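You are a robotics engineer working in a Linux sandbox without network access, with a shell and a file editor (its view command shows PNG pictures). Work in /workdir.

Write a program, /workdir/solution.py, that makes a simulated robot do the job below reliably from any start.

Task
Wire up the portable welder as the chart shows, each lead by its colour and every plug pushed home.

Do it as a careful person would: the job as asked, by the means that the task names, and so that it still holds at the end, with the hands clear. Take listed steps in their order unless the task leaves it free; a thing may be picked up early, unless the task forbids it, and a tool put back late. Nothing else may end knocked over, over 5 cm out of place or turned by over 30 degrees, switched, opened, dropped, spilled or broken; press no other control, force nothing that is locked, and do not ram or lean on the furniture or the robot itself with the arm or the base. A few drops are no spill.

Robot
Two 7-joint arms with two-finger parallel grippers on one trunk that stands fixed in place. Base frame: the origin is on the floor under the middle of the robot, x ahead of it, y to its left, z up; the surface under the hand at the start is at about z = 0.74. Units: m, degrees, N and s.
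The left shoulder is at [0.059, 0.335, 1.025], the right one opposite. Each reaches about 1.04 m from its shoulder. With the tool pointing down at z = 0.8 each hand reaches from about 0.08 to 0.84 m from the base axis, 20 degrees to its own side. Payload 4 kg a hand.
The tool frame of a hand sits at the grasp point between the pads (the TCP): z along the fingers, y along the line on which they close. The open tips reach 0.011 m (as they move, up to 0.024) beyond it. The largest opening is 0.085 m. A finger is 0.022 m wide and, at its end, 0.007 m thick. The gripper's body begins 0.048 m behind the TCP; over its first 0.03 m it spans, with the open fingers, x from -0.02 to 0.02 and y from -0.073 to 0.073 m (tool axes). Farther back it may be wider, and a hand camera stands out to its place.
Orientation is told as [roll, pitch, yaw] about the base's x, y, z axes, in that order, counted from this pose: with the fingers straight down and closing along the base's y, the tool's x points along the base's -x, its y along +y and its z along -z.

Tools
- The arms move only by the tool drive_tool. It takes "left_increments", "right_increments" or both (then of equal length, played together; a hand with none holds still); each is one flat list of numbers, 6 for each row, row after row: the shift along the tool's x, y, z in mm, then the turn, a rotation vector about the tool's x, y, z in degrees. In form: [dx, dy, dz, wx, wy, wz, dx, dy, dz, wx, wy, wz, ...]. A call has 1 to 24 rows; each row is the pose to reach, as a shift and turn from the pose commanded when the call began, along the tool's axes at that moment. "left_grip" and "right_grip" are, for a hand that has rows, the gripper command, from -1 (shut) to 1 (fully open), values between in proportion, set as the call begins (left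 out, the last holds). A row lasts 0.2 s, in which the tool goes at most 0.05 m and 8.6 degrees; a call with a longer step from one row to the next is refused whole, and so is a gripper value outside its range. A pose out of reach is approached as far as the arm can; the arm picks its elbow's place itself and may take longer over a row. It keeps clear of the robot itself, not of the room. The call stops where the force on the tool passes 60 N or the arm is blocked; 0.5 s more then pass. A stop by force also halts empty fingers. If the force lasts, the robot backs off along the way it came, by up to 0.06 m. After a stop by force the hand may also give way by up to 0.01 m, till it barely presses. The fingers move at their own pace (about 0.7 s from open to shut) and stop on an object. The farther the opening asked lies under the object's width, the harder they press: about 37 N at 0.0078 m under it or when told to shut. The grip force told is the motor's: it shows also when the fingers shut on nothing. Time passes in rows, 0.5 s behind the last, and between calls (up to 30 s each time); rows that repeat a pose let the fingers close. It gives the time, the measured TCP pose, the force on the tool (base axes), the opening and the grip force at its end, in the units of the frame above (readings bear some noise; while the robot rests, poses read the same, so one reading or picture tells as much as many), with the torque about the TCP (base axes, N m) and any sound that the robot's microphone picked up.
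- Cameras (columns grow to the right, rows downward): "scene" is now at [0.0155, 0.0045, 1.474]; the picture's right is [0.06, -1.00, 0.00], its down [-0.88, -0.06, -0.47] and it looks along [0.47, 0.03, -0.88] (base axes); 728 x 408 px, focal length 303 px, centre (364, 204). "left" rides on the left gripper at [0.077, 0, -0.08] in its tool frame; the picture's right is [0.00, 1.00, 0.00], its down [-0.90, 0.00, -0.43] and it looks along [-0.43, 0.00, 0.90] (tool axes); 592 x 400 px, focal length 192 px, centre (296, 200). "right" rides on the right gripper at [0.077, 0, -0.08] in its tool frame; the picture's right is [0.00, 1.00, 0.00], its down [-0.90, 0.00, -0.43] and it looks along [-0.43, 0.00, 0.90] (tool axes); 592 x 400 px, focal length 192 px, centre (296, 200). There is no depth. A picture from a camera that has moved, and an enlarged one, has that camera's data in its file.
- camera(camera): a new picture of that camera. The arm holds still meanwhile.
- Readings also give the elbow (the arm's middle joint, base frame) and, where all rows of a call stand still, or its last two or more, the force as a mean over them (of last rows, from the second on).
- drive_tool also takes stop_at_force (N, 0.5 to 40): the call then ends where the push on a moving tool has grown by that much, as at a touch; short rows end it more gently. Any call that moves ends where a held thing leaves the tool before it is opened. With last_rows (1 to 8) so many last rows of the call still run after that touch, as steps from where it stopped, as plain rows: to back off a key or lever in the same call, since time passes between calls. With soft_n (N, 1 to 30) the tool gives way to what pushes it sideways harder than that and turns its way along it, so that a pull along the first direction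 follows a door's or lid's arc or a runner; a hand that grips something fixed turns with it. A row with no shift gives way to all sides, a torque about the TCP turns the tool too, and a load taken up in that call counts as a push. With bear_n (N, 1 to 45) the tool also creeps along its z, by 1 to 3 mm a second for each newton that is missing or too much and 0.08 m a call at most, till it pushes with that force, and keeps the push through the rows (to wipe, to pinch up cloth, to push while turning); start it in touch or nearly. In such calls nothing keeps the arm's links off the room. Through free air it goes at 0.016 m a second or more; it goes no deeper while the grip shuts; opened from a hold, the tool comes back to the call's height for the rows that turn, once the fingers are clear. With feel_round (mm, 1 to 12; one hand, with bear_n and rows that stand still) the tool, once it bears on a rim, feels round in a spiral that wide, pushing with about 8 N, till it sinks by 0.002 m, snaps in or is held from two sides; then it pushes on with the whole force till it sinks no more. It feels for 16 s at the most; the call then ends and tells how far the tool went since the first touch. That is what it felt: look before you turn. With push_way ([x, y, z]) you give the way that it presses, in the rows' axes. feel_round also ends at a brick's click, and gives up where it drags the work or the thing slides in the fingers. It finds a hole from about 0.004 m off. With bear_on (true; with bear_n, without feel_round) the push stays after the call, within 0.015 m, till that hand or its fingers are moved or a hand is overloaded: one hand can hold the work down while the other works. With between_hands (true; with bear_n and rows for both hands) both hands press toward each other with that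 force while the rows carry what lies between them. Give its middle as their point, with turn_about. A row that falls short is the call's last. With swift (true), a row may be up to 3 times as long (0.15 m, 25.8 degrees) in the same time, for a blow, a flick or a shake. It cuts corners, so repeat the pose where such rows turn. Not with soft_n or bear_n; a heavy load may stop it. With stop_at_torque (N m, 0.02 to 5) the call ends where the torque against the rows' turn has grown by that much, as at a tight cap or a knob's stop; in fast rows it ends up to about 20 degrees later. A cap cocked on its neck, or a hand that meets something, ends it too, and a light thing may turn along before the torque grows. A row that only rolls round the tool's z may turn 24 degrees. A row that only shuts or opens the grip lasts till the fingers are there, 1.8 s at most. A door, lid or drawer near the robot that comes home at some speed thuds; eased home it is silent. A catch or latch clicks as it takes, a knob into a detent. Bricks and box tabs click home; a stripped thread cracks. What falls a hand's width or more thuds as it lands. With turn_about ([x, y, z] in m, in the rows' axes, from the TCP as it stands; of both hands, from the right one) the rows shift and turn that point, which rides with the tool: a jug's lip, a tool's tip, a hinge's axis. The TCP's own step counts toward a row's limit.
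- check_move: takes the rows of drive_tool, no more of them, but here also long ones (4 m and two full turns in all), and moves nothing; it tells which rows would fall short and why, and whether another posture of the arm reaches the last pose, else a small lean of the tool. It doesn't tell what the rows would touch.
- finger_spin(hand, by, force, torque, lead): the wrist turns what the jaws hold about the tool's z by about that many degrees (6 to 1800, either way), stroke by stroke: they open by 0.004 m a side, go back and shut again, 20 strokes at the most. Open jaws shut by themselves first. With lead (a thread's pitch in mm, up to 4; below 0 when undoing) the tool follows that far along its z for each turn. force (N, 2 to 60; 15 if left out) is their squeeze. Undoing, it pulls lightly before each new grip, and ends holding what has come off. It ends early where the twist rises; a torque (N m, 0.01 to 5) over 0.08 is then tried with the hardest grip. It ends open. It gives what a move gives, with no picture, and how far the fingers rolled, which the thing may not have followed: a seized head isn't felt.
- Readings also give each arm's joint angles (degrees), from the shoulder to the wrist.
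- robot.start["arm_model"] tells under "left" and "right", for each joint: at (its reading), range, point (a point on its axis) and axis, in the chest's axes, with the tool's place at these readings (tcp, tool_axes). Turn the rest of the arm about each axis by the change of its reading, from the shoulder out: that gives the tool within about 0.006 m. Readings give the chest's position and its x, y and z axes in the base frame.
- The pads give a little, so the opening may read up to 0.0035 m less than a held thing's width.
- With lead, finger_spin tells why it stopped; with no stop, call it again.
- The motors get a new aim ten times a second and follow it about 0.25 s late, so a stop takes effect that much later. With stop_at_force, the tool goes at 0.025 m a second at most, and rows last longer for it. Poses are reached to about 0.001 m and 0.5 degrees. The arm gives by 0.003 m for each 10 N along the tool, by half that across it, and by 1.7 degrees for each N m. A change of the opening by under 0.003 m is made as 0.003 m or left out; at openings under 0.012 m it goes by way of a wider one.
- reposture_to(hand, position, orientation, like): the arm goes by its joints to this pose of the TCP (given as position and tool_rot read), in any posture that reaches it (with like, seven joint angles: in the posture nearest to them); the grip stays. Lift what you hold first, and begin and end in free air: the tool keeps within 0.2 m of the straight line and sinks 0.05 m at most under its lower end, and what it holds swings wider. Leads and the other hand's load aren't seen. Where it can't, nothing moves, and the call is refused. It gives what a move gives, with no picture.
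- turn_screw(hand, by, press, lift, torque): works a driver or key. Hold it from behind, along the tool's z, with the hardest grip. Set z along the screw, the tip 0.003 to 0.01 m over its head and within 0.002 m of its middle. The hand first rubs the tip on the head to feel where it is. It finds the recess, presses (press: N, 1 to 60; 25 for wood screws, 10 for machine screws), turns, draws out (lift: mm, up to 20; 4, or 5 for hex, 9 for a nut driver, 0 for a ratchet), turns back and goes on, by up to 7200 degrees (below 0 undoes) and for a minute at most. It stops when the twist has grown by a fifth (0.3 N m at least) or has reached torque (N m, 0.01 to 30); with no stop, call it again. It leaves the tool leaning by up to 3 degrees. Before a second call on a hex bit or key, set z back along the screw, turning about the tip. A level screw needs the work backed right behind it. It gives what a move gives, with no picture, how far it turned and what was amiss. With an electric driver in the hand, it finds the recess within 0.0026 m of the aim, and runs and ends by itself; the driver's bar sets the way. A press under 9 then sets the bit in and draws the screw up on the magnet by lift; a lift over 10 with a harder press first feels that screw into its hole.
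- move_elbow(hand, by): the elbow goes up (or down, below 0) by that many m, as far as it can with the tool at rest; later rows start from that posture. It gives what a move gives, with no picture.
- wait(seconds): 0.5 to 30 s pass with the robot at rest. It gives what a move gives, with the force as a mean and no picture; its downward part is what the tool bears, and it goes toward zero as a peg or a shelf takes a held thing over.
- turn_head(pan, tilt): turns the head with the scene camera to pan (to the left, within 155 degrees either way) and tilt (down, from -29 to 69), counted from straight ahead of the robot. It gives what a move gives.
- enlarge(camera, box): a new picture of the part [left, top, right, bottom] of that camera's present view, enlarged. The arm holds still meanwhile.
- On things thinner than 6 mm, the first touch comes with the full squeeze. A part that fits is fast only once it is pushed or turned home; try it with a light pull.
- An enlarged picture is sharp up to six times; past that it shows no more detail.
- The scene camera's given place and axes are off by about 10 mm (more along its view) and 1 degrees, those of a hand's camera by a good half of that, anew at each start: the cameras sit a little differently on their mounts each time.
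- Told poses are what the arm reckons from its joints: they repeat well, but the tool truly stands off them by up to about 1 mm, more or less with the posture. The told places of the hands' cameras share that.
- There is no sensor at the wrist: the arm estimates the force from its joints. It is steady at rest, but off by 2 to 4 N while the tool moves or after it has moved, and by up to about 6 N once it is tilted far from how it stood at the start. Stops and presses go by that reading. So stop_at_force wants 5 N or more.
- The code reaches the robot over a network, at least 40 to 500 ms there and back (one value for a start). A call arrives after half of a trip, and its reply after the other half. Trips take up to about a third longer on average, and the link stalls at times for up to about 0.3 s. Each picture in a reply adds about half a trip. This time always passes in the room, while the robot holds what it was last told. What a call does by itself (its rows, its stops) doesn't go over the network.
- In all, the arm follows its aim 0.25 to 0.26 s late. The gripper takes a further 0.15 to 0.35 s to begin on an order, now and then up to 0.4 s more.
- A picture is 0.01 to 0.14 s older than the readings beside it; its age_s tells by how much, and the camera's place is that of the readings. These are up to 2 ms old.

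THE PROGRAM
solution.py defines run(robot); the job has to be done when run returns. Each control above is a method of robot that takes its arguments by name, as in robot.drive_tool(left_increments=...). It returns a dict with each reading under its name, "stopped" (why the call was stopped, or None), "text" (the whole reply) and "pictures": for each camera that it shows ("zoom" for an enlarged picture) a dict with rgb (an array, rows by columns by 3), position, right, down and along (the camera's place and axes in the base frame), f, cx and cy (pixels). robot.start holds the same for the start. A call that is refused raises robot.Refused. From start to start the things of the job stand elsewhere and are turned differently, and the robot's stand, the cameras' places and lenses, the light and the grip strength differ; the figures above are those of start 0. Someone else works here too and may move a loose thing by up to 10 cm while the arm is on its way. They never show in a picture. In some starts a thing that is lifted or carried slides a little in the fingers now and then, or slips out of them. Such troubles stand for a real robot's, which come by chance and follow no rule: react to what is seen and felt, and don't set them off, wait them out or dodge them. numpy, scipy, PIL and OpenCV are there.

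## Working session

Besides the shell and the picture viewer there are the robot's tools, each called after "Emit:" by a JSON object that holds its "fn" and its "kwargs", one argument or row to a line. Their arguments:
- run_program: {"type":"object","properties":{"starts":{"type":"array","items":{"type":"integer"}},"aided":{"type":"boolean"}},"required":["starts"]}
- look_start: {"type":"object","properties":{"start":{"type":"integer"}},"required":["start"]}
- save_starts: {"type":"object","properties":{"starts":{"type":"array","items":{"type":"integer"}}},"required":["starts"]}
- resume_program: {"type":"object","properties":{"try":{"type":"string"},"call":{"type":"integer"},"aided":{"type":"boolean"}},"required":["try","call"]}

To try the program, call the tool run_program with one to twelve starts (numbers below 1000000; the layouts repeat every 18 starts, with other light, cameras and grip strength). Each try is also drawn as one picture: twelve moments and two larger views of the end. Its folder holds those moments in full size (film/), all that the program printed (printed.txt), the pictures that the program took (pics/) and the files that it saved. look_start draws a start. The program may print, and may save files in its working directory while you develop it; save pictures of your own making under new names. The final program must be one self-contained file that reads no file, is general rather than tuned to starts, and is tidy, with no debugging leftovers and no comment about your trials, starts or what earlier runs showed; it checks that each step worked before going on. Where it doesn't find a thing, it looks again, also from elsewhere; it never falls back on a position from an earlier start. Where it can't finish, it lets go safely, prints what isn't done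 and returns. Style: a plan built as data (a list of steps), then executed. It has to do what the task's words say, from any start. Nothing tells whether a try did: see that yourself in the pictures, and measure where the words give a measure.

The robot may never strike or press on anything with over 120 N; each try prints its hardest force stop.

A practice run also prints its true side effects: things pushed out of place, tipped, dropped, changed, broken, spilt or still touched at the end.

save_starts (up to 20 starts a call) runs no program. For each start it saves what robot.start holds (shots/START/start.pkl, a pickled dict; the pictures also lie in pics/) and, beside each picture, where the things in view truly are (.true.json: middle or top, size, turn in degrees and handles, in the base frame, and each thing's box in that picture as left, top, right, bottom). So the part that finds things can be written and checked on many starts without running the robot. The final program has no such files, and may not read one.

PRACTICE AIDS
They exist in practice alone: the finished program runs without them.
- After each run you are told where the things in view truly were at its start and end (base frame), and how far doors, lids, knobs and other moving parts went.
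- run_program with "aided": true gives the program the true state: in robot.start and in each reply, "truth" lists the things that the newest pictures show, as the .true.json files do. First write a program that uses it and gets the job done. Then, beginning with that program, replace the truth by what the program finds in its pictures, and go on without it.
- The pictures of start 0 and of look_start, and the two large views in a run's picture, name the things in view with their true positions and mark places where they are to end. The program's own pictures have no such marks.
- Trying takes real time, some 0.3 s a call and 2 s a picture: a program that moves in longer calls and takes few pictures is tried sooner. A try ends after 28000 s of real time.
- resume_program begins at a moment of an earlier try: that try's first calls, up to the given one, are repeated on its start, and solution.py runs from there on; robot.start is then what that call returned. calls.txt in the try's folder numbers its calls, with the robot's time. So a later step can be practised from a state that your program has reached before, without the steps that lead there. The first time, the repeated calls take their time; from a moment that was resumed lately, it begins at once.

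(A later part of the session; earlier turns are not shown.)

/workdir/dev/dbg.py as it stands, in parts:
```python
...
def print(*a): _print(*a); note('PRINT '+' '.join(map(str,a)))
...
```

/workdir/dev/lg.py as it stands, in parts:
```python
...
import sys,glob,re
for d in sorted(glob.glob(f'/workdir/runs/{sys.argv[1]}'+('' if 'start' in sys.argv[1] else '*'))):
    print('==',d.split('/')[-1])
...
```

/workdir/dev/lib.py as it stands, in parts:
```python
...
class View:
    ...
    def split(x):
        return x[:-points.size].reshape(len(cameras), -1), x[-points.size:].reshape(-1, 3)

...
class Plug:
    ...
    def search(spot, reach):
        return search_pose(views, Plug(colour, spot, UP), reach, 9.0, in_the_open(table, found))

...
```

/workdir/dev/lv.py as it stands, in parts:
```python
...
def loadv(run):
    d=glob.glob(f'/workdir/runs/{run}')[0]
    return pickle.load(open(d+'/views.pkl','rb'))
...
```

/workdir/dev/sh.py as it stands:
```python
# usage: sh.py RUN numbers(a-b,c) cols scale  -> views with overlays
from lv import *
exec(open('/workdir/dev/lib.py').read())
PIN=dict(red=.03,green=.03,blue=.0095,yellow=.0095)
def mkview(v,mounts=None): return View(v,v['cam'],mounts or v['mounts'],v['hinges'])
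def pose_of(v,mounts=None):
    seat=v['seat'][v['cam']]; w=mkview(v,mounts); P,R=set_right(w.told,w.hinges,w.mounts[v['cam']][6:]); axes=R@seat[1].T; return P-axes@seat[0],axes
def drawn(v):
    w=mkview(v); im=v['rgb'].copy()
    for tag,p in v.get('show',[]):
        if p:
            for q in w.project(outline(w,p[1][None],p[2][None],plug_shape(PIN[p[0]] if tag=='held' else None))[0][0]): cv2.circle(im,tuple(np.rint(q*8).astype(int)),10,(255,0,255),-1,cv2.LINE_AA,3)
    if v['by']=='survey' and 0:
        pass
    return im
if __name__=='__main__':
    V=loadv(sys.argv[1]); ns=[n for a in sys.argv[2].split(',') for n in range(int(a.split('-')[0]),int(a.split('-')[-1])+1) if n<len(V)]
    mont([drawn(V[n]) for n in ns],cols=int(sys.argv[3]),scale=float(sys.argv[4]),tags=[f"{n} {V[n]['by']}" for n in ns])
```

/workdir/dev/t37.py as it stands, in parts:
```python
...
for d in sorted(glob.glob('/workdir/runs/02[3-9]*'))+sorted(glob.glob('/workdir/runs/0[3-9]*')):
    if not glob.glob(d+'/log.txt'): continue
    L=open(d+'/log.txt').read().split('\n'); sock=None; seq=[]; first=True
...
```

Emit:
{"fn": "run_program", "kwargs": {
  "starts": [18,19,21,23,24,26,28,30,31,32,33,34]
}}

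```text
start 18: the program ran to its end; ended at 566 s after 305 calls; force stops 0; side effects: none; picture: runs/042_start18/film.png
truly, at the start (base frame, m): yellow lead middle [0.295, 0.31, 0.744]; yellow plug middle [0.285, 0.186, 0.747], turned 66.0 degrees; yellow plug middle [0.326, 0.19, 0.747], turned -172.0 degrees; blue lead middle [0.445, -0.263, 0.743]; blue plug middle [0.398, -0.157, 0.747], turned -146.0 degrees; blue plug middle [0.433, -0.137, 0.747], turned -142.0 degrees; red lead middle [0.293, 0.185, 0.743]; red plug middle [0.307, 0.05, 0.747], turned -77.0 degrees; red plug middle [0.346, 0.061, 0.747], turned -2.0 degrees; green lead middle [0.308, -0.245, 0.743]; green plug middle [0.278, -0.114, 0.747], turned -10.0 degrees; green plug middle [0.318, -0.111, 0.747], turned -5.0 degrees; battery pack middle [0.455, 0.277, 0.765], turned -84.0 degrees; stylus stand middle [0.527, -0.141, 0.797], turned -83.0 degrees; lens stand middle [0.471, 0.168, 0.795], turned -83.0 degrees; earth block middle [0.516, -0.248, 0.76], turned -86.0 degrees
truly, at the end (base frame, m): yellow lead middle [0.451, 0.175, 0.823]; yellow plug middle [0.466, 0.036, 0.826], turned -110.0 degrees; yellow plug middle [0.425, 0.273, 0.804], turned 10.0 degrees; blue lead middle [0.421, 0.062, 0.829]; blue plug middle [0.441, 0.164, 0.782], turned -171.0 degrees; blue plug middle [0.468, 0.078, 0.826], turned 155.0 degrees; red lead middle [0.45, -0.038, 0.844]; red plug middle [0.497, -0.145, 0.784], turned -30.0 degrees; red plug middle [0.461, -0.048, 0.816], turned 35.0 degrees; green lead middle [0.473, -0.15, 0.813]; green plug middle [0.463, -0.006, 0.816], turned -165.0 degrees; green plug middle [0.486, -0.25, 0.784], turned 175.0 degrees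; purple cloth middle [0.409, 0.519, 0.753], its own corners [[0.283, 0.609, 0.746], [0.282, 0.423, 0.748], [0.554, 0.449, 0.746], [0.547, 0.606, 0.746]], 64% lying open; pink mailer left inner wall middle [0.36, -0.498, 0.741], turned to 0.0 degrees (shut 90.0, open 0.0); pink mailer left wall top middle [0.36, -0.53, 0.741], turned to 0.0 degrees (shut 90.0, open 0.0); wooden tray middle [0.41, 0.515, 0.749], turned -90.0 degrees
truly, parts that move: pink mailer left inner wall turns from 90 (shut) to 0 (open) degrees: 0 at the start, 0 to 0 on the way, 0 at the end; pink mailer left wall top turns from 90 (shut) to 0 (open) degrees: 0 at the start, 0 to 0 on the way, 0 at the end; pink mailer left outer wall turns from 90 (shut) to 0 (open) degrees: -0 at the start, -0 to -0 on the way, -0 at the end; pink mailer left back ear turns from 90 (shut) to 0 (open) degrees: 0 at the start, 0 to 0 on the way, 0 at the end
Done: all plugs are home.

start 19: the program ran to its end; ended at 660 s after 366 calls; force stops 0; side effects: none; picture: runs/042_start19/film.png
truly, at the start (base frame, m): yellow lead middle [0.339, 0.276, 0.743]; yellow plug middle [0.344, 0.152, 0.747], turned -158.0 degrees; yellow plug middle [0.383, 0.16, 0.747], turned -156.0 degrees; blue lead middle [0.46, -0.207, 0.743]; blue plug middle [0.435, -0.085, 0.747], turned -65.0 degrees; blue plug middle [0.475, -0.084, 0.747], turned -139.0 degrees; red lead middle [0.442, 0.293, 0.743]; red plug middle [0.468, 0.161, 0.747], turned -150.0 degrees; red plug middle [0.506, 0.174, 0.747], turned 7.0 degrees; green lead middle [0.41, -0.107, 0.743]; green plug middle [0.428, 0.008, 0.747], turned 1.0 degrees; green plug middle [0.467, 0.013, 0.747], turned -7.0 degrees;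 stylus stand middle [0.597, -0.143, 0.797], turned -93.0 degrees; lens stand middle [0.602, 0.179, 0.795], turned -83.0 degrees; earth block middle [0.586, -0.25, 0.76], turned -81.0 degrees; battery pack middle [0.61, 0.283, 0.765], turned -80.0 degrees
truly, at the end (base frame, m): yellow lead middle [0.615, 0.147, 0.834]; yellow plug middle [0.581, 0.277, 0.804], turned -46.0 degrees; yellow plug middle [0.553, 0.037, 0.826], turned -28.0 degrees; blue lead middle [0.627, 0.099, 0.861]; blue plug middle [0.549, 0.079, 0.826], turned 166.0 degrees; blue plug middle [0.571, 0.175, 0.782], turned -164.0 degrees; red lead middle [0.554, -0.027, 0.854]; red plug middle [0.567, -0.142, 0.784], turned -32.0 degrees; red plug middle [0.561, -0.046, 0.816], turned 20.0 degrees; green lead middle [0.597, -0.148, 0.83]; green plug middle [0.556, -0.255, 0.784], turned 155.0 degrees; green plug middle [0.557, -0.005, 0.816], turned -151.0 degrees; pink mailer left front ear middle [0.378, -0.571, 0.741], turned to -0.0 degrees (shut 90.0, open 0.0); pink mailer left inner wall middle [0.46, -0.498, 0.741], turned to 0.0 degrees (shut 90.0, open 0.0); pink mailer left wall top middle [0.46, -0.53, 0.741], turned to 0.0 degrees (shut 90.0, open 0.0); pink mailer left outer wall middle [0.46, -0.562, 0.741], turned to -0.0 degrees (shut 90.0, open 0.0)
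truly, parts that move: pink mailer left inner wall turns from 90 (shut) to 0 (open) degrees: 0 at the start, 0 to 0 on the way, 0 at the end; pink mailer left front ear turns from 90 (shut) to 0 (open) degrees: -0 at the start, -0 to -0 on the way, -0 at the end; pink mailer left wall top turns from 90 (shut) to 0 (open) degrees: 0 at the start, 0 to 0 on the way, 0 at the end; pink mailer left outer wall turns from 90 (shut) to 0 (open) degrees: -0 at the start, -0 to -0 on the way, -0 at the end
Done: all plugs are home.

start 21: the program ran to its end; ended at 626 s after 346 calls; force stops 0; side effects: none; picture: runs/042_start21/film.png
truly, at the start (base frame, m): yellow lead middle [0.387, 0.176, 0.743]; yellow plug middle [0.385, 0.052, 0.747], turned -161.0 degrees; yellow plug middle [0.424, 0.057, 0.747], turned -159.0 degrees; blue lead middle [0.45, -0.218, 0.743]; blue plug middle [0.437, -0.094, 0.747], turned -177.0 degrees; blue plug middle [0.477, -0.096, 0.747], turned -139.0 degrees; red lead middle [0.465, 0.112, 0.743]; red plug middle [0.445, -0.021, 0.747], turned -172.0 degrees; red plug middle [0.485, -0.021, 0.747], turned -10.0 degrees; green lead middle [0.3, -0.24, 0.73]; green plug middle [0.342, -0.114, 0.747], turned 150.0 degrees; green plug middle [0.377, -0.134, 0.747], turned 149.0 degrees; battery pack middle [0.59, 0.17, 0.765], turned -92.0 degrees; lens stand middle [0.581, 0.08, 0.795], turned -90.0 degrees; earth block middle [0.58, -0.347, 0.76], turned -89.0 degrees; round tin middle [0.605, -0.495, 0.748], turned -90.0 degrees
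truly, at the end (base frame, m): yellow lead middle [0.558, 0.079, 0.821]; yellow plug middle [0.558, 0.168, 0.805], turned 3.0 degrees; yellow plug middle [0.583, -0.064, 0.826], turned 154.0 degrees; blue lead middle [0.557, -0.033, 0.823]; blue plug middle [0.55, 0.08, 0.782], turned -135.0 degrees; blue plug middle [0.574, -0.024, 0.826], turned -158.0 degrees; red lead middle [0.572, -0.136, 0.832]; red plug middle [0.597, -0.244, 0.784], turned -50.0 degrees; red plug middle [0.6, -0.147, 0.816], turned 11.0 degrees; green lead middle [0.62, -0.226, 0.851]; green plug middle [0.592, -0.106, 0.816], turned -106.0 degrees; green plug middle [0.549, -0.347, 0.784], turned 72.0 degrees; pink mailer left inner wall middle [0.46, -0.598, 0.741], turned to 0.0 degrees (shut 90.0, open 0.0); purple cloth middle [0.509, 0.419, 0.753], its own corners [[0.383, 0.509, 0.746], [0.382, 0.323, 0.748], [0.653, 0.35, 0.746], [0.646, 0.506, 0.746]], 64% lying open; pink mailer left wall top middle [0.46, -0.63, 0.741], turned to 0.0 degrees (shut 90.0, open 0.0); wooden tray middle [0.51, 0.415, 0.749], turned -90.0 degrees
truly, parts that move: pink mailer left inner wall turns from 90 (shut) to 0 (open) degrees: 0 at the start, 0 to 0 on the way, 0 at the end; pink mailer left wall top turns from 90 (shut) to 0 (open) degrees: 0 at the start, 0 to 0 on the way, 0 at the end; pink mailer left front ear turns from 90 (shut) to 0 (open) degrees: -0 at the start, -0 to -0 on the way, -0 at the end; pink mailer left outer wall turns from 90 (shut) to 0 (open) degrees: -0 at the start, -0 to -0 on the way, -0 at the end
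Done: all plugs are home.

start 23: the program ran to its end; ended at 563 s after 308 calls; force stops 0; side effects: none; picture: runs/042_start23/film.png
truly, at the start (base frame, m): yellow lead middle [0.3, 0.186, 0.743]; yellow plug middle [0.254, 0.077, 0.747], turned 160.0 degrees; yellow plug middle [0.29, 0.06, 0.747], turned 163.0 degrees; blue lead middle [0.347, -0.174, 0.743]; blue plug middle [0.346, -0.049, 0.747], turned 179.0 degrees; blue plug middle [0.386, -0.056, 0.747], turned -175.0 degrees; red lead middle [0.356, 0.258, 0.743]; red plug middle [0.335, 0.125, 0.747], turned -170.0 degrees; red plug middle [0.375, 0.125, 0.747], turned -13.0 degrees; green lead middle [0.285, -0.2, 0.743]; green plug middle [0.259, -0.068, 0.747], turned -6.0 degrees; green plug middle [0.299, -0.066, 0.747], turned -18.0 degrees; stylus stand middle [0.489, -0.14, 0.797], turned -91.0 degrees; lens stand middle [0.503, 0.17, 0.795], turned -89.0 degrees; earth block middle [0.494, -0.243, 0.76], turned -92.0 degrees; battery pack middle [0.504, 0.281, 0.765], turned -86.0 degrees
truly, at the end (base frame, m): yellow lead middle [0.518, 0.166, 0.829]; yellow plug middle [0.473, 0.277, 0.804], turned -18.0 degrees; yellow plug middle [0.49, 0.039, 0.826], turned -25.0 degrees; blue lead middle [0.463, 0.057, 0.834]; blue plug middle [0.472, 0.168, 0.783], turned -136.0 degrees; blue plug middle [0.49, 0.081, 0.826], turned 158.0 degrees; red lead middle [0.466, -0.029, 0.826]; red plug middle [0.459, -0.14, 0.784], turned -46.0 degrees; red plug middle [0.488, -0.045, 0.816], turned 24.0 degrees; green lead middle [0.507, -0.143, 0.832]; green plug middle [0.464, -0.241, 0.784], turned -168.0 degrees; green plug middle [0.489, -0.003, 0.816],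 turned -152.0 degrees; purple cloth middle [0.409, 0.519, 0.753], its own corners [[0.283, 0.609, 0.746], [0.282, 0.423, 0.748], [0.553, 0.45, 0.746], [0.546, 0.606, 0.746]], 64% lying open; pink mailer left inner wall middle [0.36, -0.498, 0.741], turned to 0.0 degrees (shut 90.0, open 0.0); wooden tray middle [0.41, 0.515, 0.749], turned -90.0 degrees; pink mailer left wall top middle [0.36, -0.53, 0.741], turned to 0.0 degrees (shut 90.0, open 0.0)
truly, parts that move: pink mailer left inner wall turns from 90 (shut) to 0 (open) degrees: 0 at the start, 0 to 0 on the way, 0 at the end; pink mailer left wall top turns from 90 (shut) to 0 (open) degrees: 0 at the start, 0 to 0 on the way, 0 at the end; pink mailer left outer wall turns from 90 (shut) to 0 (open) degrees: -0 at the start, -0 to -0 on the way, -0 at the end
Done: all plugs are home.

start 24: the program ran to its end; ended at 694 s after 324 calls; force stops 0; side effects: none; picture: runs/042_start24/film.png
truly, at the start (base frame, m): yellow lead middle [0.239, 0.259, 0.743]; yellow plug middle [0.272, 0.139, 0.747], turned 18.0 degrees; yellow plug middle [0.308, 0.155, 0.747], turned 15.0 degrees; blue lead middle [0.366, -0.145, 0.743]; blue plug middle [0.345, -0.023, 0.747], turned -173.0 degrees; blue plug middle [0.385, -0.022, 0.747], turned -136.0 degrees; red lead middle [0.382, 0.19, 0.743]; red plug middle [0.325, 0.068, 0.747], turned 173.0 degrees; red plug middle [0.363, 0.056, 0.747], turned -29.0 degrees; green lead middle [0.278, -0.21, 0.743]; green plug middle [0.268, -0.076, 0.747], turned -18.0 degrees; green plug middle [0.308, -0.079, 0.747], turned -14.0 degrees; battery pack middle [0.498, 0.281, 0.765], turned -92.0 degrees; lens stand middle [0.491, 0.174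, 0.795], turned -82.0 degrees; stylus stand middle [0.476, -0.132, 0.797], turned -88.0 degrees; earth block middle [0.479, -0.251, 0.76], turned -117.0 degrees
truly, at the end (base frame, m): yellow lead middle [0.511, 0.16, 0.875]; yellow plug middle [0.456, 0.037, 0.826], turned -36.0 degrees; yellow plug middle [0.468, 0.282, 0.804], turned 100.0 degrees; blue lead middle [0.519, 0.112, 0.886]; blue plug middle [0.453, 0.079, 0.826], turned 162.0 degrees; blue plug middle [0.46, 0.17, 0.782], turned -136.0 degrees; red lead middle [0.428, -0.027, 0.844]; red plug middle [0.446, -0.133, 0.784], turned -31.0 degrees; red plug middle [0.463, -0.047, 0.816], turned 39.0 degrees; green lead middle [0.492, -0.14, 0.832]; green plug middle [0.452, -0.236, 0.784], turned -177.0 degrees; green plug middle [0.46, -0.005, 0.816], turned -137.0 degrees; purple cloth middle [0.409, 0.519, 0.753], its own corners [[0.283, 0.609, 0.746], [0.282, 0.423, 0.748], [0.553, 0.45, 0.746], [0.546, 0.606, 0.746]], 64% lying open; pink mailer left inner wall middle [0.36, -0.498, 0.741], turned to 0.0 degrees (shut 90.0, open 0.0); wooden tray middle [0.41, 0.515, 0.749], turned -90.0 degrees; pink mailer left wall top middle [0.36, -0.53, 0.741], turned to 0.0 degrees (shut 90.0, open 0.0)
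truly, parts that move: pink mailer left inner wall turns from 90 (shut) to 0 (open) degrees: 0 at the start, 0 to 0 on the way, 0 at the end; pink mailer left wall top turns from 90 (shut) to 0 (open) degrees: 0 at the start, 0 to 0 on the way, 0 at the end; pink mailer left outer wall turns from 90 (shut) to 0 (open) degrees: -0 at the start, -0 to -0 on the way, -0 at the end
Done: all plugs are home.

start 26: the program ran to its end; ended at 1076 s after 534 calls; force stops 0; side effects: none; picture: runs/042_start26/film.png
truly, at the start (base frame, m): yellow lead middle [0.334, 0.228, 0.743]; yellow plug middle [0.363, 0.107, 0.747], turned 21.0 degrees; yellow plug middle [0.4, 0.123, 0.747], turned 20.0 degrees; blue lead middle [0.436, -0.24, 0.743]; blue plug middle [0.445, -0.116, 0.747], turned 173.0 degrees; blue plug middle [0.484, -0.125, 0.747], turned -150.0 degrees; red lead middle [0.477, 0.246, 0.743]; red plug middle [0.46, 0.113, 0.747], turned -169.0 degrees; red plug middle [0.5, 0.113, 0.747], turned -12.0 degrees; green lead middle [0.347, -0.18, 0.743]; green plug middle [0.359, -0.046, 0.747], turned -28.0 degrees; green plug middle [0.398, -0.056, 0.747], turned -23.0 degrees; stylus stand middle [0.58, -0.14, 0.797], turned -90.0 degrees; earth block middle [0.593, -0.253, 0.76], turned -95.0 degrees; battery pack middle [0.574, 0.271, 0.765], turned -86.0 degrees; lens stand middle [0.581, 0.18, 0.795], turned -90.0 degrees
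truly, at the end (base frame, m): yellow lead middle [0.583, 0.149, 0.825]; yellow plug middle [0.544, 0.269, 0.804], turned -78.0 degrees; yellow plug middle [0.579, 0.033, 0.827], turned 10.0 degrees; blue lead middle [0.489, 0.147, 0.78]; blue plug middle [0.411, 0.139, 0.747], turned -1.0 degrees; blue plug middle [0.428, 0.178, 0.747], turned 4.0 degrees; red lead middle [0.551, -0.031, 0.837]; red plug middle [0.55, -0.14, 0.784], turned -33.0 degrees; red plug middle [0.597, -0.048, 0.816], turned 20.0 degrees; green lead middle [0.603, -0.148, 0.831]; green plug middle [0.563, -0.251, 0.784], turned -160.0 degrees; green plug middle [0.588, -0.007, 0.816], turned -162.0 degrees; pink mailer left front ear middle [0.378, -0.571, 0.741], turned to -0.0 degrees (shut 90.0, open 0.0); pink mailer left inner wall middle [0.46, -0.498, 0.741], turned to 0.0 degrees (shut 90.0, open 0.0); pink mailer left wall top middle [0.46, -0.53, 0.741], turned to 0.0 degrees (shut 90.0, open 0.0); pink mailer left outer wall middle [0.46, -0.562, 0.741], turned to -0.0 degrees (shut 90.0, open 0.0)
truly, parts that move: pink mailer left inner wall turns from 90 (shut) to 0 (open) degrees: 0 at the start, 0 to 0 on the way, 0 at the end; pink mailer left front ear turns from 90 (shut) to 0 (open) degrees: -0 at the start, -0 to -0 on the way, -0 at the end; pink mailer left wall top turns from 90 (shut) to 0 (open) degrees: 0 at the start, 0 to 0 on the way, 0 at the end; pink mailer left outer wall turns from 90 (shut) to 0 (open) degrees: -0 at the start, -0 to -0 on the way, -0 at the end
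blue lead: it is not where it was seen
blue lead: it is not where it was seen
blue lead: the arm can't bring the plug to its socket
blue lead: the plug is not where it was seen
blue lead: the plug is not where it was seen
blue lead: the plug is not where it was seen
connect: the blue lead is not connected after 8 attempts
Not done: the blue plug is not in the welder's socket

start 28: the program ran to its end; ended at 529 s after 311 calls; force stops 0; side effects: none; picture: runs/042_start28/film.png
truly, at the start (base frame, m): yellow lead middle [0.229, 0.288, 0.744]; yellow plug middle [0.237, 0.168, 0.748], turned 158.0 degrees; yellow plug middle [0.276, 0.177, 0.747], turned -155.0 degrees; blue lead middle [0.381, -0.14, 0.743]; blue plug middle [0.34, -0.023, 0.747], turned -164.0 degrees; blue plug middle [0.38, -0.016, 0.747], turned -126.0 degrees; red lead middle [0.345, 0.258, 0.743]; red plug middle [0.349, 0.125, 0.747], turned -166.0 degrees; red plug middle [0.388, 0.128, 0.747], turned 5.0 degrees; green lead middle [0.296, -0.069, 0.743]; green plug middle [0.259, 0.06, 0.747], turned -6.0 degrees; green plug middle [0.298, 0.066, 0.747], turned -2.0 degrees; stylus stand middle [0.479, -0.144, 0.797], turned -98.0 degrees; earth block middle [0.51, -0.246, 0.76], turned -97.0 degrees; battery pack middle [0.478, 0.274, 0.765], turned -87.0 degrees; lens stand middle [0.477, 0.169, 0.795], turned -90.0 degrees
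truly, at the end (base frame, m): yellow lead middle [0.461, 0.179, 0.821]; yellow plug middle [0.48, 0.035, 0.826], turned -71.0 degrees; yellow plug middle [0.448, 0.272, 0.804], turned -174.0 degrees; blue lead middle [0.437, 0.055, 0.848]; blue plug middle [0.446, 0.169, 0.782], turned -137.0 degrees; blue plug middle [0.474, 0.076, 0.826], turned 163.0 degrees; red lead middle [0.449, -0.034, 0.832]; red plug middle [0.449, -0.14, 0.784], turned -18.0 degrees; red plug middle [0.493, -0.048, 0.816], turned 21.0 degrees; green lead middle [0.496, -0.115, 0.825]; green plug middle [0.481, -0.242, 0.784], turned -132.0 degrees; green plug middle [0.486, -0.007, 0.816], turned -147.0 degrees; purple cloth middle [0.409, 0.519, 0.753], its own corners [[0.283, 0.609, 0.746], [0.282, 0.423, 0.748], [0.554, 0.449, 0.746], [0.547, 0.606, 0.746]], 64% lying open; pink mailer left inner wall middle [0.36, -0.498, 0.741], turned to 0.0 degrees (shut 90.0, open 0.0); pink mailer left wall top middle [0.36, -0.53, 0.741], turned to 0.0 degrees (shut 90.0, open 0.0); wooden tray middle [0.41, 0.515, 0.749], turned -90.0 degrees
truly, parts that move: pink mailer left inner wall turns from 90 (shut) to 0 (open) degrees: 0 at the start, 0 to 0 on the way, 0 at the end; pink mailer left wall top turns from 90 (shut) to 0 (open) degrees: 0 at the start, 0 to 0 on the way, 0 at the end; pink mailer left outer wall turns from 90 (shut) to 0 (open) degrees: -0 at the start, -0 to -0 on the way, -0 at the end; pink mailer left back ear turns from 90 (shut) to 0 (open) degrees: 0 at the start, 0 to 0 on the way, 0 at the end
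Done: all plugs are home.

start 30: the program ran to its end; ended at 704 s after 356 calls; force stops 0; side effects: none; picture: runs/042_start30/film.png
truly, at the start (base frame, m): yellow lead middle [0.41, 0.306, 0.743]; yellow plug middle [0.334, 0.201, 0.747], turned 163.0 degrees; yellow plug middle [0.366, 0.199, 0.747], turned 146.0 degrees; blue lead middle [0.371, -0.21, 0.743]; blue plug middle [0.394, -0.088, 0.747], turned 166.0 degrees; blue plug middle [0.432, -0.102, 0.747], turned -156.0 degrees; red lead middle [0.435, 0.195, 0.743]; red plug middle [0.383, 0.071, 0.747], turned 162.0 degrees; red plug middle [0.422, 0.062, 0.747], turned -149.0 degrees; green lead middle [0.324, -0.088, 0.743]; green plug middle [0.292, 0.043, 0.747], turned -9.0 degrees; green plug middle [0.332, 0.046, 0.747], turned -4.0 degrees; stylus stand middle [0.545, -0.138, 0.797], turned -98.0 degrees; earth block middle [0.52, -0.243, 0.76], turned -93.0 degrees; portable welder middle [0.524, 0.02, 0.776], turned -90.0 degrees; battery pack middle [0.534, 0.288, 0.765], turned -84.0 degrees
truly, at the end (base frame, m): yellow lead middle [0.539, 0.158, 0.824]; yellow plug middle [0.504, 0.284, 0.804], turned -44.0 degrees; yellow plug middle [0.5, 0.041, 0.827], turned 43.0 degrees; blue lead middle [0.48, 0.078, 0.815]; blue plug middle [0.504, 0.183, 0.783], turned -135.0 degrees; blue plug middle [0.5, 0.083, 0.827], turned 157.0 degrees; red lead middle [0.576, -0.064, 0.868]; red plug middle [0.502, -0.043, 0.816], turned 22.0 degrees; red plug middle [0.515, -0.134, 0.784], turned -55.0 degrees; green lead middle [0.558, -0.118, 0.844]; green plug middle [0.49, -0.242, 0.784], turned -138.0 degrees; green plug middle [0.502, -0.001, 0.816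], turned -139.0 degrees; pink mailer left inner wall middle [0.41, -0.498, 0.741], turned to 0.0 degrees (shut 90.0, open 0.0); purple cloth middle [0.459, 0.519, 0.753], its own corners [[0.333, 0.609, 0.746], [0.332, 0.423, 0.748], [0.604, 0.449, 0.746], [0.597, 0.606, 0.746]], 64% lying open; pink mailer left wall top middle [0.41, -0.53, 0.741], turned to 0.0 degrees (shut 90.0, open 0.0); pink mailer left front ear middle [0.328, -0.571, 0.741], turned to -0.0 degrees (shut 90.0, open 0.0)
truly, parts that move: pink mailer left inner wall turns from 90 (shut) to 0 (open) degrees: 0 at the start, 0 to 0 on the way, 0 at the end; pink mailer left wall top turns from 90 (shut) to 0 (open) degrees: 0 at the start, 0 to 0 on the way, 0 at the end; pink mailer left front ear turns from 90 (shut) to 0 (open) degrees: -0 at the start, -0 to -0 on the way, -0 at the end; pink mailer left outer wall turns from 90 (shut) to 0 (open) degrees: -0 at the start, -0 to -0 on the way, -0 at the end
Done: all plugs are home.

start 31: the program ran to its end; ended at 1092 s after 511 calls; force stops 0; side effects: none; picture: runs/042_start31/film.png
truly, at the start (base frame, m): yellow lead middle [0.271, 0.183, 0.742]; yellow plug middle [0.293, 0.061, 0.747], turned 19.0 degrees; yellow plug middle [0.331, 0.075, 0.747], turned 19.0 degrees; blue lead middle [0.396, -0.242, 0.743]; blue plug middle [0.414, -0.119, 0.747], turned 169.0 degrees; blue plug middle [0.452, -0.131, 0.747], turned -154.0 degrees; red lead middle [0.424, 0.194, 0.743]; red plug middle [0.386, 0.07, 0.747], turned 165.0 degrees; red plug middle [0.424, 0.057, 0.747], turned -23.0 degrees; green lead middle [0.279, -0.152, 0.742]; green plug middle [0.314, -0.022, 0.747], turned 157.0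 degrees; green plug middle [0.351, -0.038, 0.747], turned 157.0 degrees; stylus stand middle [0.541, -0.141, 0.797], turned -96.0 degrees; portable welder middle [0.532, 0.019, 0.776], turned -96.0 degrees; earth block middle [0.516, -0.245, 0.76], turned -83.0 degrees; battery pack middle [0.507, 0.286, 0.765], turned -97.0 degrees
truly, at the end (base frame, m): yellow lead middle [0.543, 0.182, 0.853]; yellow plug middle [0.476, 0.288, 0.804], turned -14.0 degrees; yellow plug middle [0.497, 0.077, 0.826], turned -64.0 degrees; blue lead middle [0.49, 0.085, 0.851]; blue plug middle [0.523, 0.186, 0.782], turned 12.0 degrees; blue plug middle [0.518, 0.113, 0.826], turned 128.0 degrees; red lead middle [0.472, -0.04, 0.853]; red plug middle [0.511, -0.138, 0.784], turned 1.0 degrees; red plug middle [0.454, 0.006, 0.816], turned 19.0 degrees; green lead middle [0.535, -0.11, 0.839]; green plug middle [0.486, -0.248, 0.784], turned -179.0 degrees; green plug middle [0.476, 0.041, 0.816], turned -166.0 degrees; pink mailer left inner wall middle [0.41, -0.498, 0.741], turned to 0.0 degrees (shut 90.0, open 0.0); purple cloth middle [0.459, 0.519, 0.753], its own corners [[0.333, 0.609, 0.746], [0.332, 0.423, 0.748], [0.604, 0.449, 0.746], [0.597, 0.606, 0.746]], 64% lying open; pink mailer left wall top middle [0.41, -0.53, 0.741], turned to 0.0 degrees (shut 90.0, open 0.0); pink mailer left front ear middle [0.328, -0.571, 0.741], turned to -0.0 degrees (shut 90.0, open 0.0)
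truly, parts that move: pink mailer left inner wall turns from 90 (shut) to 0 (open) degrees: 0 at the start, 0 to 0 on the way, 0 at the end; pink mailer left wall top turns from 90 (shut) to 0 (open) degrees: 0 at the start, 0 to 0 on the way, 0 at the end; pink mailer left front ear turns from 90 (shut) to 0 (open) degrees: -0 at the start, -0 to -0 on the way, -0 at the end; pink mailer left outer wall turns from 90 (shut) to 0 (open) degrees: -0 at the start, -0 to -0 on the way, -0 at the end
blue lead: the right hand did not get where it was sent: it fell short
connect: the blue lead is not connected after 8 attempts
blue lead: the plug is not where it was seen
blue lead: the plug is not where it was seen
blue lead: the plug is not where it was seen
Done: all plugs are home.

start 32: the program ran to its end; ended at 956 s after 487 calls; force stops 2, the hardest at 64 N; side effects: pw welder was pushed out of place; picture: runs/042_start32/film.png
truly, at the start (base frame, m): yellow lead middle [0.273, 0.173, 0.742]; yellow plug middle [0.298, 0.051, 0.747], turned 21.0 degrees; yellow plug middle [0.335, 0.065, 0.747], turned 21.0 degrees; blue lead middle [0.424, -0.267, 0.743]; blue plug middle [0.405, -0.146, 0.747], turned -174.0 degrees; blue plug middle [0.445, -0.143, 0.747], turned -166.0 degrees; red lead middle [0.356, 0.091, 0.743]; red plug middle [0.352, -0.041, 0.747], turned -141.0 degrees; red plug middle [0.385, -0.019, 0.747], turned 28.0 degrees; green lead middle [0.341, -0.266, 0.743]; green plug middle [0.293, -0.14, 0.747], turned -4.0 degrees; green plug middle [0.332, -0.131, 0.747], turned 2.0 degrees; lens stand middle [0.535, 0.083, 0.795], turned -77.0 degrees; stylus stand middle [0.539, -0.239, 0.797], turned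 -87.0 degrees; portable welder middle [0.534, -0.075, 0.776], turned -89.0 degrees; earth block middle [0.511, -0.341, 0.76], turned -90.0 degrees
truly, at the end (base frame, m): yellow lead middle [0.436, -0.046, 0.846]; yellow plug middle [0.349, -0.229, 0.827], turned -28.0 degrees; yellow plug middle [0.509, 0.155, 0.811], turned 141.0 degrees; blue lead middle [0.441, -0.073, 0.857]; blue plug middle [0.34, -0.191, 0.826], turned -137.0 degrees; blue plug middle [0.491, 0.074, 0.782], turned -169.0 degrees; red lead middle [0.43, -0.33, 0.827]; red plug middle [0.502, -0.239, 0.784], turned -30.0 degrees; red plug middle [0.364, -0.315, 0.816], turned -131.0 degrees; green lead middle [0.489, -0.256, 0.833]; green plug middle [0.481, -0.34, 0.784], turned 172.0 degrees; green plug middle [0.356, -0.273, 0.816], turned -159.0 degrees; purple cloth middle [0.459, 0.419, 0.753], its own corners [[0.333, 0.509, 0.746], [0.332, 0.323, 0.748], [0.603, 0.35, 0.746], [0.596, 0.506, 0.746]], 64% lying open; pink mailer left inner wall middle [0.41, -0.598, 0.741], turned to 0.0 degrees (shut 90.0, open 0.0); wooden tray middle [0.46, 0.415, 0.749], turned -90.0 degrees; pink mailer left wall top middle [0.41, -0.63, 0.741], turned to 0.0 degrees (shut 90.0, open 0.0)
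truly, parts that move: pink mailer left inner wall turns from 90 (shut) to 0 (open) degrees: 0 at the start, 0 to 0 on the way, 0 at the end; pink mailer left wall top turns from 90 (shut) to 0 (open) degrees: 0 at the start, 0 to 0 on the way, 0 at the end
yellow lead: the fingers met something on their way down
Done: all plugs are home.

start 33: the program ran to its end; ended at 653 s after 323 calls; force stops 0; side effects: none; picture: runs/042_start33/film.png
truly, at the start (base frame, m): yellow lead middle [0.283, 0.152, 0.743]; yellow plug middle [0.258, 0.031, 0.747], turned -172.0 degrees; yellow plug middle [0.298, 0.029, 0.747], turned -170.0 degrees; blue lead middle [0.38, -0.288, 0.743]; blue plug middle [0.347, -0.169, 0.747], turned -167.0 degrees; blue plug middle [0.386, -0.164, 0.747], turned -130.0 degrees; red lead middle [0.38, 0.132, 0.743]; red plug middle [0.34, 0.01, 0.747], turned 164.0 degrees; red plug middle [0.377, -0.004, 0.747], turned -25.0 degrees; green lead middle [0.258, -0.28, 0.743]; green plug middle [0.24, -0.147, 0.747], turned -15.0 degrees; green plug middle [0.28, -0.147, 0.747], turned -10.0 degrees; stylus stand middle [0.475, -0.185, 0.797], turned -92.0 degrees; earth block middle [0.501, -0.291, 0.76], turned -97.0 degrees; portable welder middle [0.48, -0.031, 0.776], turned -88.0 degrees; lens stand middle [0.457, 0.121, 0.795], turned -88.0 degrees
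truly, at the end (base frame, m): yellow lead middle [0.496, 0.102, 0.83]; yellow plug middle [0.497, 0.232, 0.805], turned -36.0 degrees; yellow plug middle [0.457, -0.011, 0.826], turned -35.0 degrees; blue lead middle [0.432, 0.007, 0.829]; blue plug middle [0.426, 0.12, 0.782], turned -148.0 degrees; blue plug middle [0.455, 0.031, 0.826], turned 148.0 degrees; red lead middle [0.411, -0.086, 0.843]; red plug middle [0.445, -0.184, 0.784], turned 8.0 degrees; red plug middle [0.46, -0.095, 0.816], turned 20.0 degrees; green lead middle [0.498, -0.187, 0.833]; green plug middle [0.471, -0.287, 0.784], turned -177.0 degrees; green plug middle [0.459, -0.053, 0.816], turned -156.0 degrees; purple cloth middle [0.409, 0.469, 0.753], its own corners [[0.283, 0.559, 0.746], [0.282, 0.373, 0.748], [0.553, 0.4, 0.746], [0.546, 0.556, 0.746]], 64% lying open; wooden tray middle [0.41, 0.465, 0.749], turned -90.0 degrees; pink mailer left inner wall middle [0.36, -0.548, 0.741], turned to 0.0 degrees (shut 90.0, open 0.0); pink mailer left wall top middle [0.36, -0.58, 0.741], turned to 0.0 degrees (shut 90.0, open 0.0)
truly, parts that move: pink mailer left inner wall turns from 90 (shut) to 0 (open) degrees: 0 at the start, 0 to 0 on the way, 0 at the end; pink mailer left wall top turns from 90 (shut) to 0 (open) degrees: 0 at the start, 0 to 0 on the way, 0 at the end; pink mailer left outer wall turns from 90 (shut) to 0 (open) degrees: -0 at the start, -0 to -0 on the way, -0 at the end
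Done: all plugs are home.

start 34: the program ran to its end; ended at 584 s after 306 calls; force stops 0; side effects: none; picture: runs/042_start34/film.png
truly, at the start (base frame, m): yellow lead middle [0.395, 0.331, 0.743]; yellow plug middle [0.388, 0.207, 0.747], turned -163.0 degrees; yellow plug middle [0.428, 0.211, 0.747], turned -161.0 degrees; blue lead middle [0.496, -0.192, 0.743]; blue plug middle [0.448, -0.077, 0.747], turned -160.0 degrees; blue plug middle [0.487, -0.068, 0.747], turned -123.0 degrees; red lead middle [0.485, 0.196, 0.743]; red plug middle [0.443, 0.069, 0.747], turned -180.0 degrees; red plug middle [0.482, 0.062, 0.747], turned -22.0 degrees; green lead middle [0.383, -0.201, 0.743]; green plug middle [0.35, -0.071, 0.747], turned -9.0 degrees; green plug middle [0.39, -0.067, 0.747], turned -4.0 degrees; lens stand middle [0.584, 0.235, 0.795], turned -89.0 degrees; battery pack middle [0.603, 0.331, 0.765], turned -90.0 degrees; portable welder middle [0.596, 0.07, 0.776], turned -79.0 degrees; stylus stand middle [0.593, -0.097, 0.797], turned -92.0 degrees
truly, at the end (base frame, m): yellow lead middle [0.606, 0.218, 0.883]; yellow plug middle [0.57, 0.087, 0.826], turned 21.0 degrees; yellow plug middle [0.574, 0.331, 0.805], turned 106.0 degrees; blue lead middle [0.553, 0.115, 0.841]; blue plug middle [0.553, 0.234, 0.782], turned -136.0 degrees; blue plug middle [0.562, 0.128, 0.826], turned 179.0 degrees; red lead middle [0.554, 0.014, 0.833]; red plug middle [0.563, -0.096, 0.784], turned -47.0 degrees; red plug middle [0.586, 0.004, 0.816], turned 33.0 degrees; green lead middle [0.625, -0.077, 0.841]; green plug middle [0.559, -0.202, 0.784], turned -158.0 degrees; green plug middle [0.578, 0.045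, 0.816], turned -174.0 degrees; pink mailer left front ear middle [0.378, -0.521, 0.741], turned to -0.0 degrees (shut 90.0, open 0.0); pink mailer left outer wall middle [0.46, -0.512, 0.741], turned to -0.0 degrees (shut 90.0, open 0.0); pink mailer left wall top middle [0.46, -0.48, 0.741], turned to 0.0 degrees (shut 90.0, open 0.0); pink mailer left inner wall middle [0.46, -0.448, 0.741], turned to 0.0 degrees (shut 90.0, open 0.0)
truly, parts that move: pink mailer left inner wall turns from 90 (shut) to 0 (open) degrees: 0 at the start, 0 to 0 on the way, 0 at the end; pink mailer left wall top turns from 90 (shut) to 0 (open) degrees: 0 at the start, 0 to 0 on the way, 0 at the end; pink mailer left front ear turns from 90 (shut) to 0 (open) degrees: -0 at the start, -0 to -0 on the way, -0 at the end; pink mailer left outer wall turns from 90 (shut) to 0 (open) degrees: -0 at the start, -0 to -0 on the way, -0 at the end
Done: all plugs are home.
```

```bash
cd /workdir/dev; cat > lq.py <<'E'
import sys,glob,re
# lq.py RUN t0 t1 [regex]
for d in sorted(glob.glob(f'/workdir/runs/{sys.argv[1]}')):
    for l in open(d+'/log.txt'):
        t=l.split()
        if t and t[0].isdigit() and float(sys.argv[2])<=float(t[0])<=float(sys.argv[3]) and (re.search(sys.argv[4],l) if len(sys.argv)>4 else t[1] not in('carried','socket','hole','boot','bench','chart')):
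            print(re.sub(r'(\.\d*?[1-9])0+\b|\.0+\b',lambda m:m[1] or '',l.rstrip())[:175])
E
python3 lq.py 042_start26 0 1100 'PRINT|order|moved [a-z]+ by|proud s|cord #|out s|route|nohole|press n=26|swept|fetched|plugs blue|pinch'
```

```text
84 order order=['green', 'yellow', 'blue', 'red']
106 route arm=left socket=('welder', 2) style=[78 0 0.03 0] s=0 at=[0.396 -0.067 0.748] gcost=0.424 cost=2.3 tried=1
139 press n=26 heard=['snap'] went=[-1.6 0.598 -33] F=[-0.5 0.6 -2.2] st=: it sank and bears again, or is held from
173 route arm=left socket=('earth', 0) style=[70 0 0.03 0] s=0 at=[0.371 -0.061 0.749] gcost=0.32 cost=2.5 tried=1
203 press n=26 heard=['snap'] went=[-0.89 1.7 -36] F=[-0.7 1.8 -0.4] st=: it sank and bears again, or is held from
242 route arm=right socket=('welder', 1) style=[78 0 0.03 0] s=0 at=[0.4 0.121 0.748] gcost=0.457 cost=2.1 tried=1
273 press n=26 heard=['snap'] went=[-1.4 0.709 -14] F=[0.8 -3.6 2.4] st=): it sank and bears again, or is held fro
312 route arm=right socket=('battery', 0) style=[70 0 0.03 0] s=0 at=[0.401 0.093 0.749] gcost=0.32 cost=2.2 tried=1
341 press n=26 heard=['snap'] went=[-0.909 1.4 -12.3] F=[-1.3 -3.2 2.5] st=): it sank and bears again, or is held fro
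365 plugs blue p0=[0.485 -0.126 0.748 0.252 0.968 -0.016 0.041] p1=[0.446 -0.117 0.748 0.24 0.971 -0.009 0.08]
376 route arm=right socket=('welder', 0) style=[78 0 0.022 0] s=0 at=[0.485 -0.126 0.748] gcost=1.2 cost=3.3 tried=1
422 press n=26 heard=[] went=[4 3.8 -10.1] F=[-10.9 -7.2 9.3] st=
425 press n=26 heard=[] went=[-0.193 -1 -1.1] F=[-0.9 -3.5 25.3] st=
459 plugs blue p0=[0.415 -0.09 0.751 -0.939 0.26 -0.224 0.111]
466 route arm=right socket=('lens', 0) style=[78 0 0.03 0] s=0 at=[0.415 -0.09 0.751] gcost=0 cost=3.3 tried=1
494 press n=26 heard=['snap'] went=[-0.007 0.619 -14.9] F=[-1.9 -3.1 4.5] st=): it sank and bears again, or is held fro
529 route arm=left socket=('welder', 3) style=[78 -8 0.022 0] s=0 at=[0.5 0.122 0.748] gcost=2.2 cost=5.3 tried=1
558 press n=26 heard=['snap'] went=[-0.998 1.5 -35] F=[-1.3 1.2 -1.9] st=: it sank and bears again, or is held from
582 moved welder by=[-1.5 -0.376 0] yaw=-2.5
590 route arm=left socket=('stylus', 0) style=[78 0 0.03 0] s=0 at=[0.424 -0.014 0.749] gcost=0 cost=2 tried=1
619 press n=26 heard=['snap'] went=[-1.4 2.5 -36] F=[0.9 2 0] st=: it sank and bears again, or is held from
643 moved welder by=[0.971 0.315 0] yaw=1
654 cord #94 best=15 scores=[0.5 0.7 0.4 0.2 0.2 0.3 0.3 0.4 0.3 0.5 0.4 0.2 0.3 0.2 0.3 0.4 0.5 0.5 0.4 0.3 0.2 0.2 0.3 0.4]
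657 route arm=left socket=('welder', 0) style=[] s=0 at=[0.571 0.074 0.827] gcost=-7 cost=-7 tried=1
666 swept #95 short=[-2.8 -1.9 2.9] F=[-5.2 -1.7 8.6]
701 cord #104 best=0 scores=[0.6 0.5 0.4 0.3 0.3 0.2 0.3 0.4 0.5 0.5 0.3 0.2 0.2 0.2 0.4 0.5 0.5 0.4 0.5 0.3 0.2 0.2 0.3 0.4]
706 route arm=left socket=('welder', 0) style=[] s=0 at=[0.571 0.074 0.827] gcost=-4.8 cost=-4.8 tried=1
716 swept #105 short=[1.5 5.7 2.8] F=[0.4 8.3 11.7]
752 cord #114 best=180 scores=[0.5 0.4 0.4 0.3 0.3 0.3 0.3 0.2 0.3 0.2 0.3 0.4 0.5 0.5 0.4 0.4 0.4 0.3 0.3 0.3 0.3 0.4 0.3 0.4]
762 route arm=left socket=('welder', 0) style=[] s=0 at=[0.571 0.074 0.827] gcost=-5.1 cost=-5.1 tried=1
772 swept #115 short=[0.226 0.061 0.053] F=[-0.8 -0.1 0.6]
802 out socket=('welder', 0)
802 plugs blue p0=[0.567 0.111 0.775 0.201 -0.492 -0.847 0.007]
812 route arm=left socket=None style=[70 0 0.03 0] s=0.09 at=[0.542 0.158 0.841] gcost=3.7 cost=5.9 tried=1
815 pinch #120 goal=[0.451 0.087 0.785]
818 PRINT blue lead: it is not where it was seen
826 plugs blue p0=[0.566 0.114 0.779 0.095 -0.38 -0.92 0.011]
840 route arm=right socket=None style=[70 -8 0.03 0] s=0.102 at=[0.527 0.161 0.854] gcost=4.1 cost=6.7 tried=1
842 pinch #124 goal=[0.463 0.101 0.793]
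849 PRINT blue lead: it is not where it was seen
866 plugs blue p0=[0.566 0.114 0.779 0.098 -0.371 -0.923 0.011]
877 route arm=left socket=None style=[45 0 0.024 25] s=0.042 at=[0.557 0.129 0.816] gcost=4.9 cost=7.2 tried=1
879 pinch #128 goal=[0.452 0.107 0.768]
894 fetched width=1.6 F=[-0.9 4.3 8.6]
909 plugs blue p0=[0.513 0.118 0.781 -0.543 0.708 -0.451 0.031]
919 route arm=left socket=('welder', 0) style=[78 0 0.022 0] s=0 at=[0.513 0.118 0.781] gcost=0.48 cost=1.5 tried=1
945 PRINT blue lead: the arm can't bring the plug to its socket
953 plugs blue p0=[0.518 0.116 0.776 -0.779 0.621 0.084 0.027]
963 route arm=left socket=('welder', 0) style=[78 0 0.03 0] s=0 at=[0.518 0.116 0.776] gcost=3.1 cost=4.2 tried=1
970 PRINT blue lead: the plug is not where it was seen
977 plugs blue p0=[0.517 0.118 0.776 -0.815 0.579 0.012 0.028]
986 route arm=right socket=('welder', 0) style=[78 0 0.03 0] s=0 at=[0.517 0.118 0.776] gcost=4.5 cost=5.6 tried=1
995 PRINT blue lead: the plug is not where it was seen
1002 plugs blue p0=[0.517 0.118 0.776 -0.821 0.571 0.005 0.028]
1013 route arm=right socket=('welder', 0) style=[78 0 0.03 0] s=0 at=[0.517 0.118 0.776] gcost=6.5 cost=7.6 tried=1
1020 PRINT blue lead: the plug is not where it was seen
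1027 plugs blue p0=[0.517 0.118 0.776 -0.822 0.569 0.012 0.028]
1039 route arm=right socket=None style=[70 0 0.03 0] s=0.126 at=[0.487 0.047 0.788] gcost=4.6 cost=7.1 tried=1
1041 pinch #149 goal=[0.463 0.153 0.808]
1060 fetched width=3.2 F=[-1 0.1 2.6]
1074 PRINT connect: the blue lead is not connected after 8 attempts
1074 PRINT Not done: the blue plug is not in the welder's socket
```

```bash
cd /workdir/dev; python3 lq.py 042_start26 376 460 '.'; awk '$1>400 && $1<450' ../runs/042_start26/calls.log | cut -c1-220; python3 - <<'E'
from off import *
V=loadv('042_start26'); print([(i,v['by'],round(v['t'])) for i,v in enumerate(V) if 360<v['t']<470])
E
```

```text
376 route arm=right socket=('welder', 0) style=[78 0 0.022 0] s=0 at=[0.485 -0.126 0.748] gcost=1.2 cost=3.3 tried=1
379 close #53 moved=[-0.337 0.033 0.351] way=[0.242 0.97 -0.009] shares=[1 1 0.98 1] ahead=1 reverse=0.467
384 touch short=[-0.256 -0.33 -0.697] F=[-1 -1.2 1.2] stopped=True
387 grip style=(78, 0, 0.022, 0) width=14.1 force=22.4
389 held #54 at=[-5.5 -0.441 20.8] by=[-0.612 -0.441 0.088] slant=79 wy=0.002 support=0.675
398 carried q=[66 36 33 126 6.4 -24.8 -29] F=[0.5 -4.9 -1.2]
398 held #55 at=[-5.6 -0.386 21] by=[-0.119 0.055 0.187] slant=79 wy=-0.004 support=0.643
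398 socket #56 off=[-0.122 0.014 0]
401 hole #57 off=[0.027 0.255 -0.639] miss=0.035
401 held #58 at=[-5.5 -0.409 20.9] by=[0.09 -0.023 -0.104] slant=79 wy=-0.004 support=0.727
422 press n=26 heard=[] went=[4 3.8 -10.1] F=[-10.9 -7.2 9.3] st=
425 press n=26 heard=[] went=[-0.193 -1 -1.1] F=[-0.9 -3.5 25.3] st=
427 press n=8 heard=[] went=[1.5 0.698 0.614] F=[0.6 -1.6 7.1] st=
427 held #59 at=[-4.6 -0.383 18.9] by=[0.919 0.027 -2] slant=89 wy=0 support=0.6
433 boot proud=5 width=13.6
438 boot proud=11 width=6.1
441 press n=34 heard=[] went=[4.4 3.1 -9.5] F=[0 -2.8 31] st=
443 press n=2 heard=[] went=[-1.7 -0.702 1.5] F=[0.2 -0.3 3] st=
443 seated top=4 sprang=1.5 width=8
459 plugs blue p0=[0.415 -0.09 0.751 -0.939 0.26 -0.224 0.111]
401.4 find_socket drive r n8 cmd=[26.6 68 -15.1] got=[25.7 68 -15.6] F=[-0.6, -3.7, -0.4] T=[0.09, 0.45, 0.62] w=14.1 p=[0.551 0.066 0.864] q=[80 68 39 125 -25.5 -65 -35]  
404.4 line_up drive r n5 cmd=[1.1 -0.6 -14.3] got=[1.1 -1.3 -14.3] F=[0.0, -3.2, 1.1] T=[0.05, 0.72, 0.73] w=14.1 p=[0.552 0.065 0.849] q=[80 70 38 124 -26.6 -67 -36]  
422.2 press drive r n2 cmd=[0.0 0.0 0.0] got=[4.0 3.8 -10.1] F=[-10.9, -7.2, 9.3] T=[-0.06, 0.51, 0.54] w=13.6 p=[0.556 0.069 0.839] q=[79 71 36 122 -28.5 -66 -34]  
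425.0 press drive r n10 cmd=[0.0 0.0 0.0] got=[-0.2 -1.0 -1.1] F=[-0.9, -3.5, 25.3] T=[0.2, 0.29, 0.64] w=13.6 p=[0.556 0.068 0.838] q=[78 74 36 122 -29.0 -72 -37]  
427.1 press drive r n6 cmd=[0.0 0.0 0.0] got=[1.5 0.7 0.6] F=[0.6, -1.6, 7.1] T=[0.15, 0.14, 0.47] w=13.6 p=[0.557 0.068 0.839] q=[77 71 36 123 -25.3 -68 -36]  
429.8 press_shoulder drive r n2 cmd=[0.0 0.0 0.0] got=[-0.1 0.0 -0.1] F=[-1.9, -3.3, -0.2] T=[0.03, 0.43, 0.39] w=23.7 p=[0.557 0.068 0.839] q=[77 71 36 123 -25.5 -68 -36]  
431.6 press_shoulder drive r n5 cmd=[-2.4 -1.6 22.3] got=[-4.6 -2.8 16.1] F=[-0.7, -2.7, 0.7] T=[0.1, 0.46, 0.33] w=23.7 p=[0.553 0.066 0.855] q=[78 67 37 124 -24.1 -65 -34]  
433.2 press_shoulder drive r n2 cmd=[0.0 0.0 0.0] got=[0.1 -0.0 -0.1] F=[-0.3, -2.4, 0.8] T=[0.11, 0.45, 0.31] w=13.6 p=[0.553 0.066 0.855] q=[78 67 37 124 -24.1 -65 -34]  
434.8 press_shoulder drive r n2 cmd=[0.0 0.0 0.0] got=[0.0 0.0 -0.1] F=[-0.4, -2.5, 0.6] T=[0.09, 0.46, 0.31] w=24.3 p=[0.553 0.066 0.855] q=[78 67 37 124 -24.1 -65 -34]  
436.4 press_shoulder drive r n4 cmd=[2.3 1.6 12.7] got=[2.5 1.4 12.8] F=[-0.8, -3.1, -0.6] T=[0.11, 0.41, 0.35] w=24.3 p=[0.555 0.067 0.867] q=[78 65 38 124 -23.0 -64 -33]  
438.0 press_shoulder drive r n2 cmd=[0.0 0.0 0.0] got=[0.2 -0.0 0.8] F=[0.4, -2.4, -0.2] T=[0.09, 0.46, 0.32] w=6.1 p=[0.556 0.067 0.868] q=[78 65 38 124 -23.0 -64 -33]  
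440.8 press drive r n10 cmd=[0.0 0.0 0.0] got=[4.4 3.1 -9.5] F=[0.0, -2.8, 31.4] T=[0.22, 0.22, 0.41] w=8.0 p=[0.560 0.070 0.859] q=[76 69 37 124 -22.7 -71 -36]  
442.9 press drive r n6 cmd=[0.0 0.0 0.0] got=[-1.7 -0.7 1.5] F=[0.2, -0.3, 3.0] T=[0.31, 0.37, 0.24] w=8.0 p=[0.558 0.069 0.860] q=[76 66 37 124 -19.9 -68 -35]  
444.9 press_shoulder drive r n2 cmd=[0.0 0.0 0.0] got=[-0.1 0.0 -0.0] F=[0.8, -0.3, -1.2] T=[0.24, 0.45, 0.29] w=24.0 p=[0.558 0.069 0.860] q=[76 66 37 124 -20.1 -68 -35]  
446.7 push_in drive r n5 cmd=[-35 -17.8 8.3] got=[-35 -18.7 5.9] F=[0.9, -3.6, -0.1] T=[0.24, 0.53, 0.69] w=24.0 p=[0.523 0.051 0.866] q=[78 65 36 131 -21.4 -72 -35]  
[(50, 'survey', 365), (51, 'survey', 365), (52, 'survey', 365), (53, 'look_closely', 379), (54, 'look_in_hand', 389), (55, 'look_in_hand', 398), (56, 'find_socket', 398), (57, 'find_socket', 401), (58, 'look_in_hand', 401), (59, 'look_in_hand', 427), (60, 'survey', 459), (61, 'survey', 459), (62, 'survey', 459), (63, 'look_closely', 469)]
```

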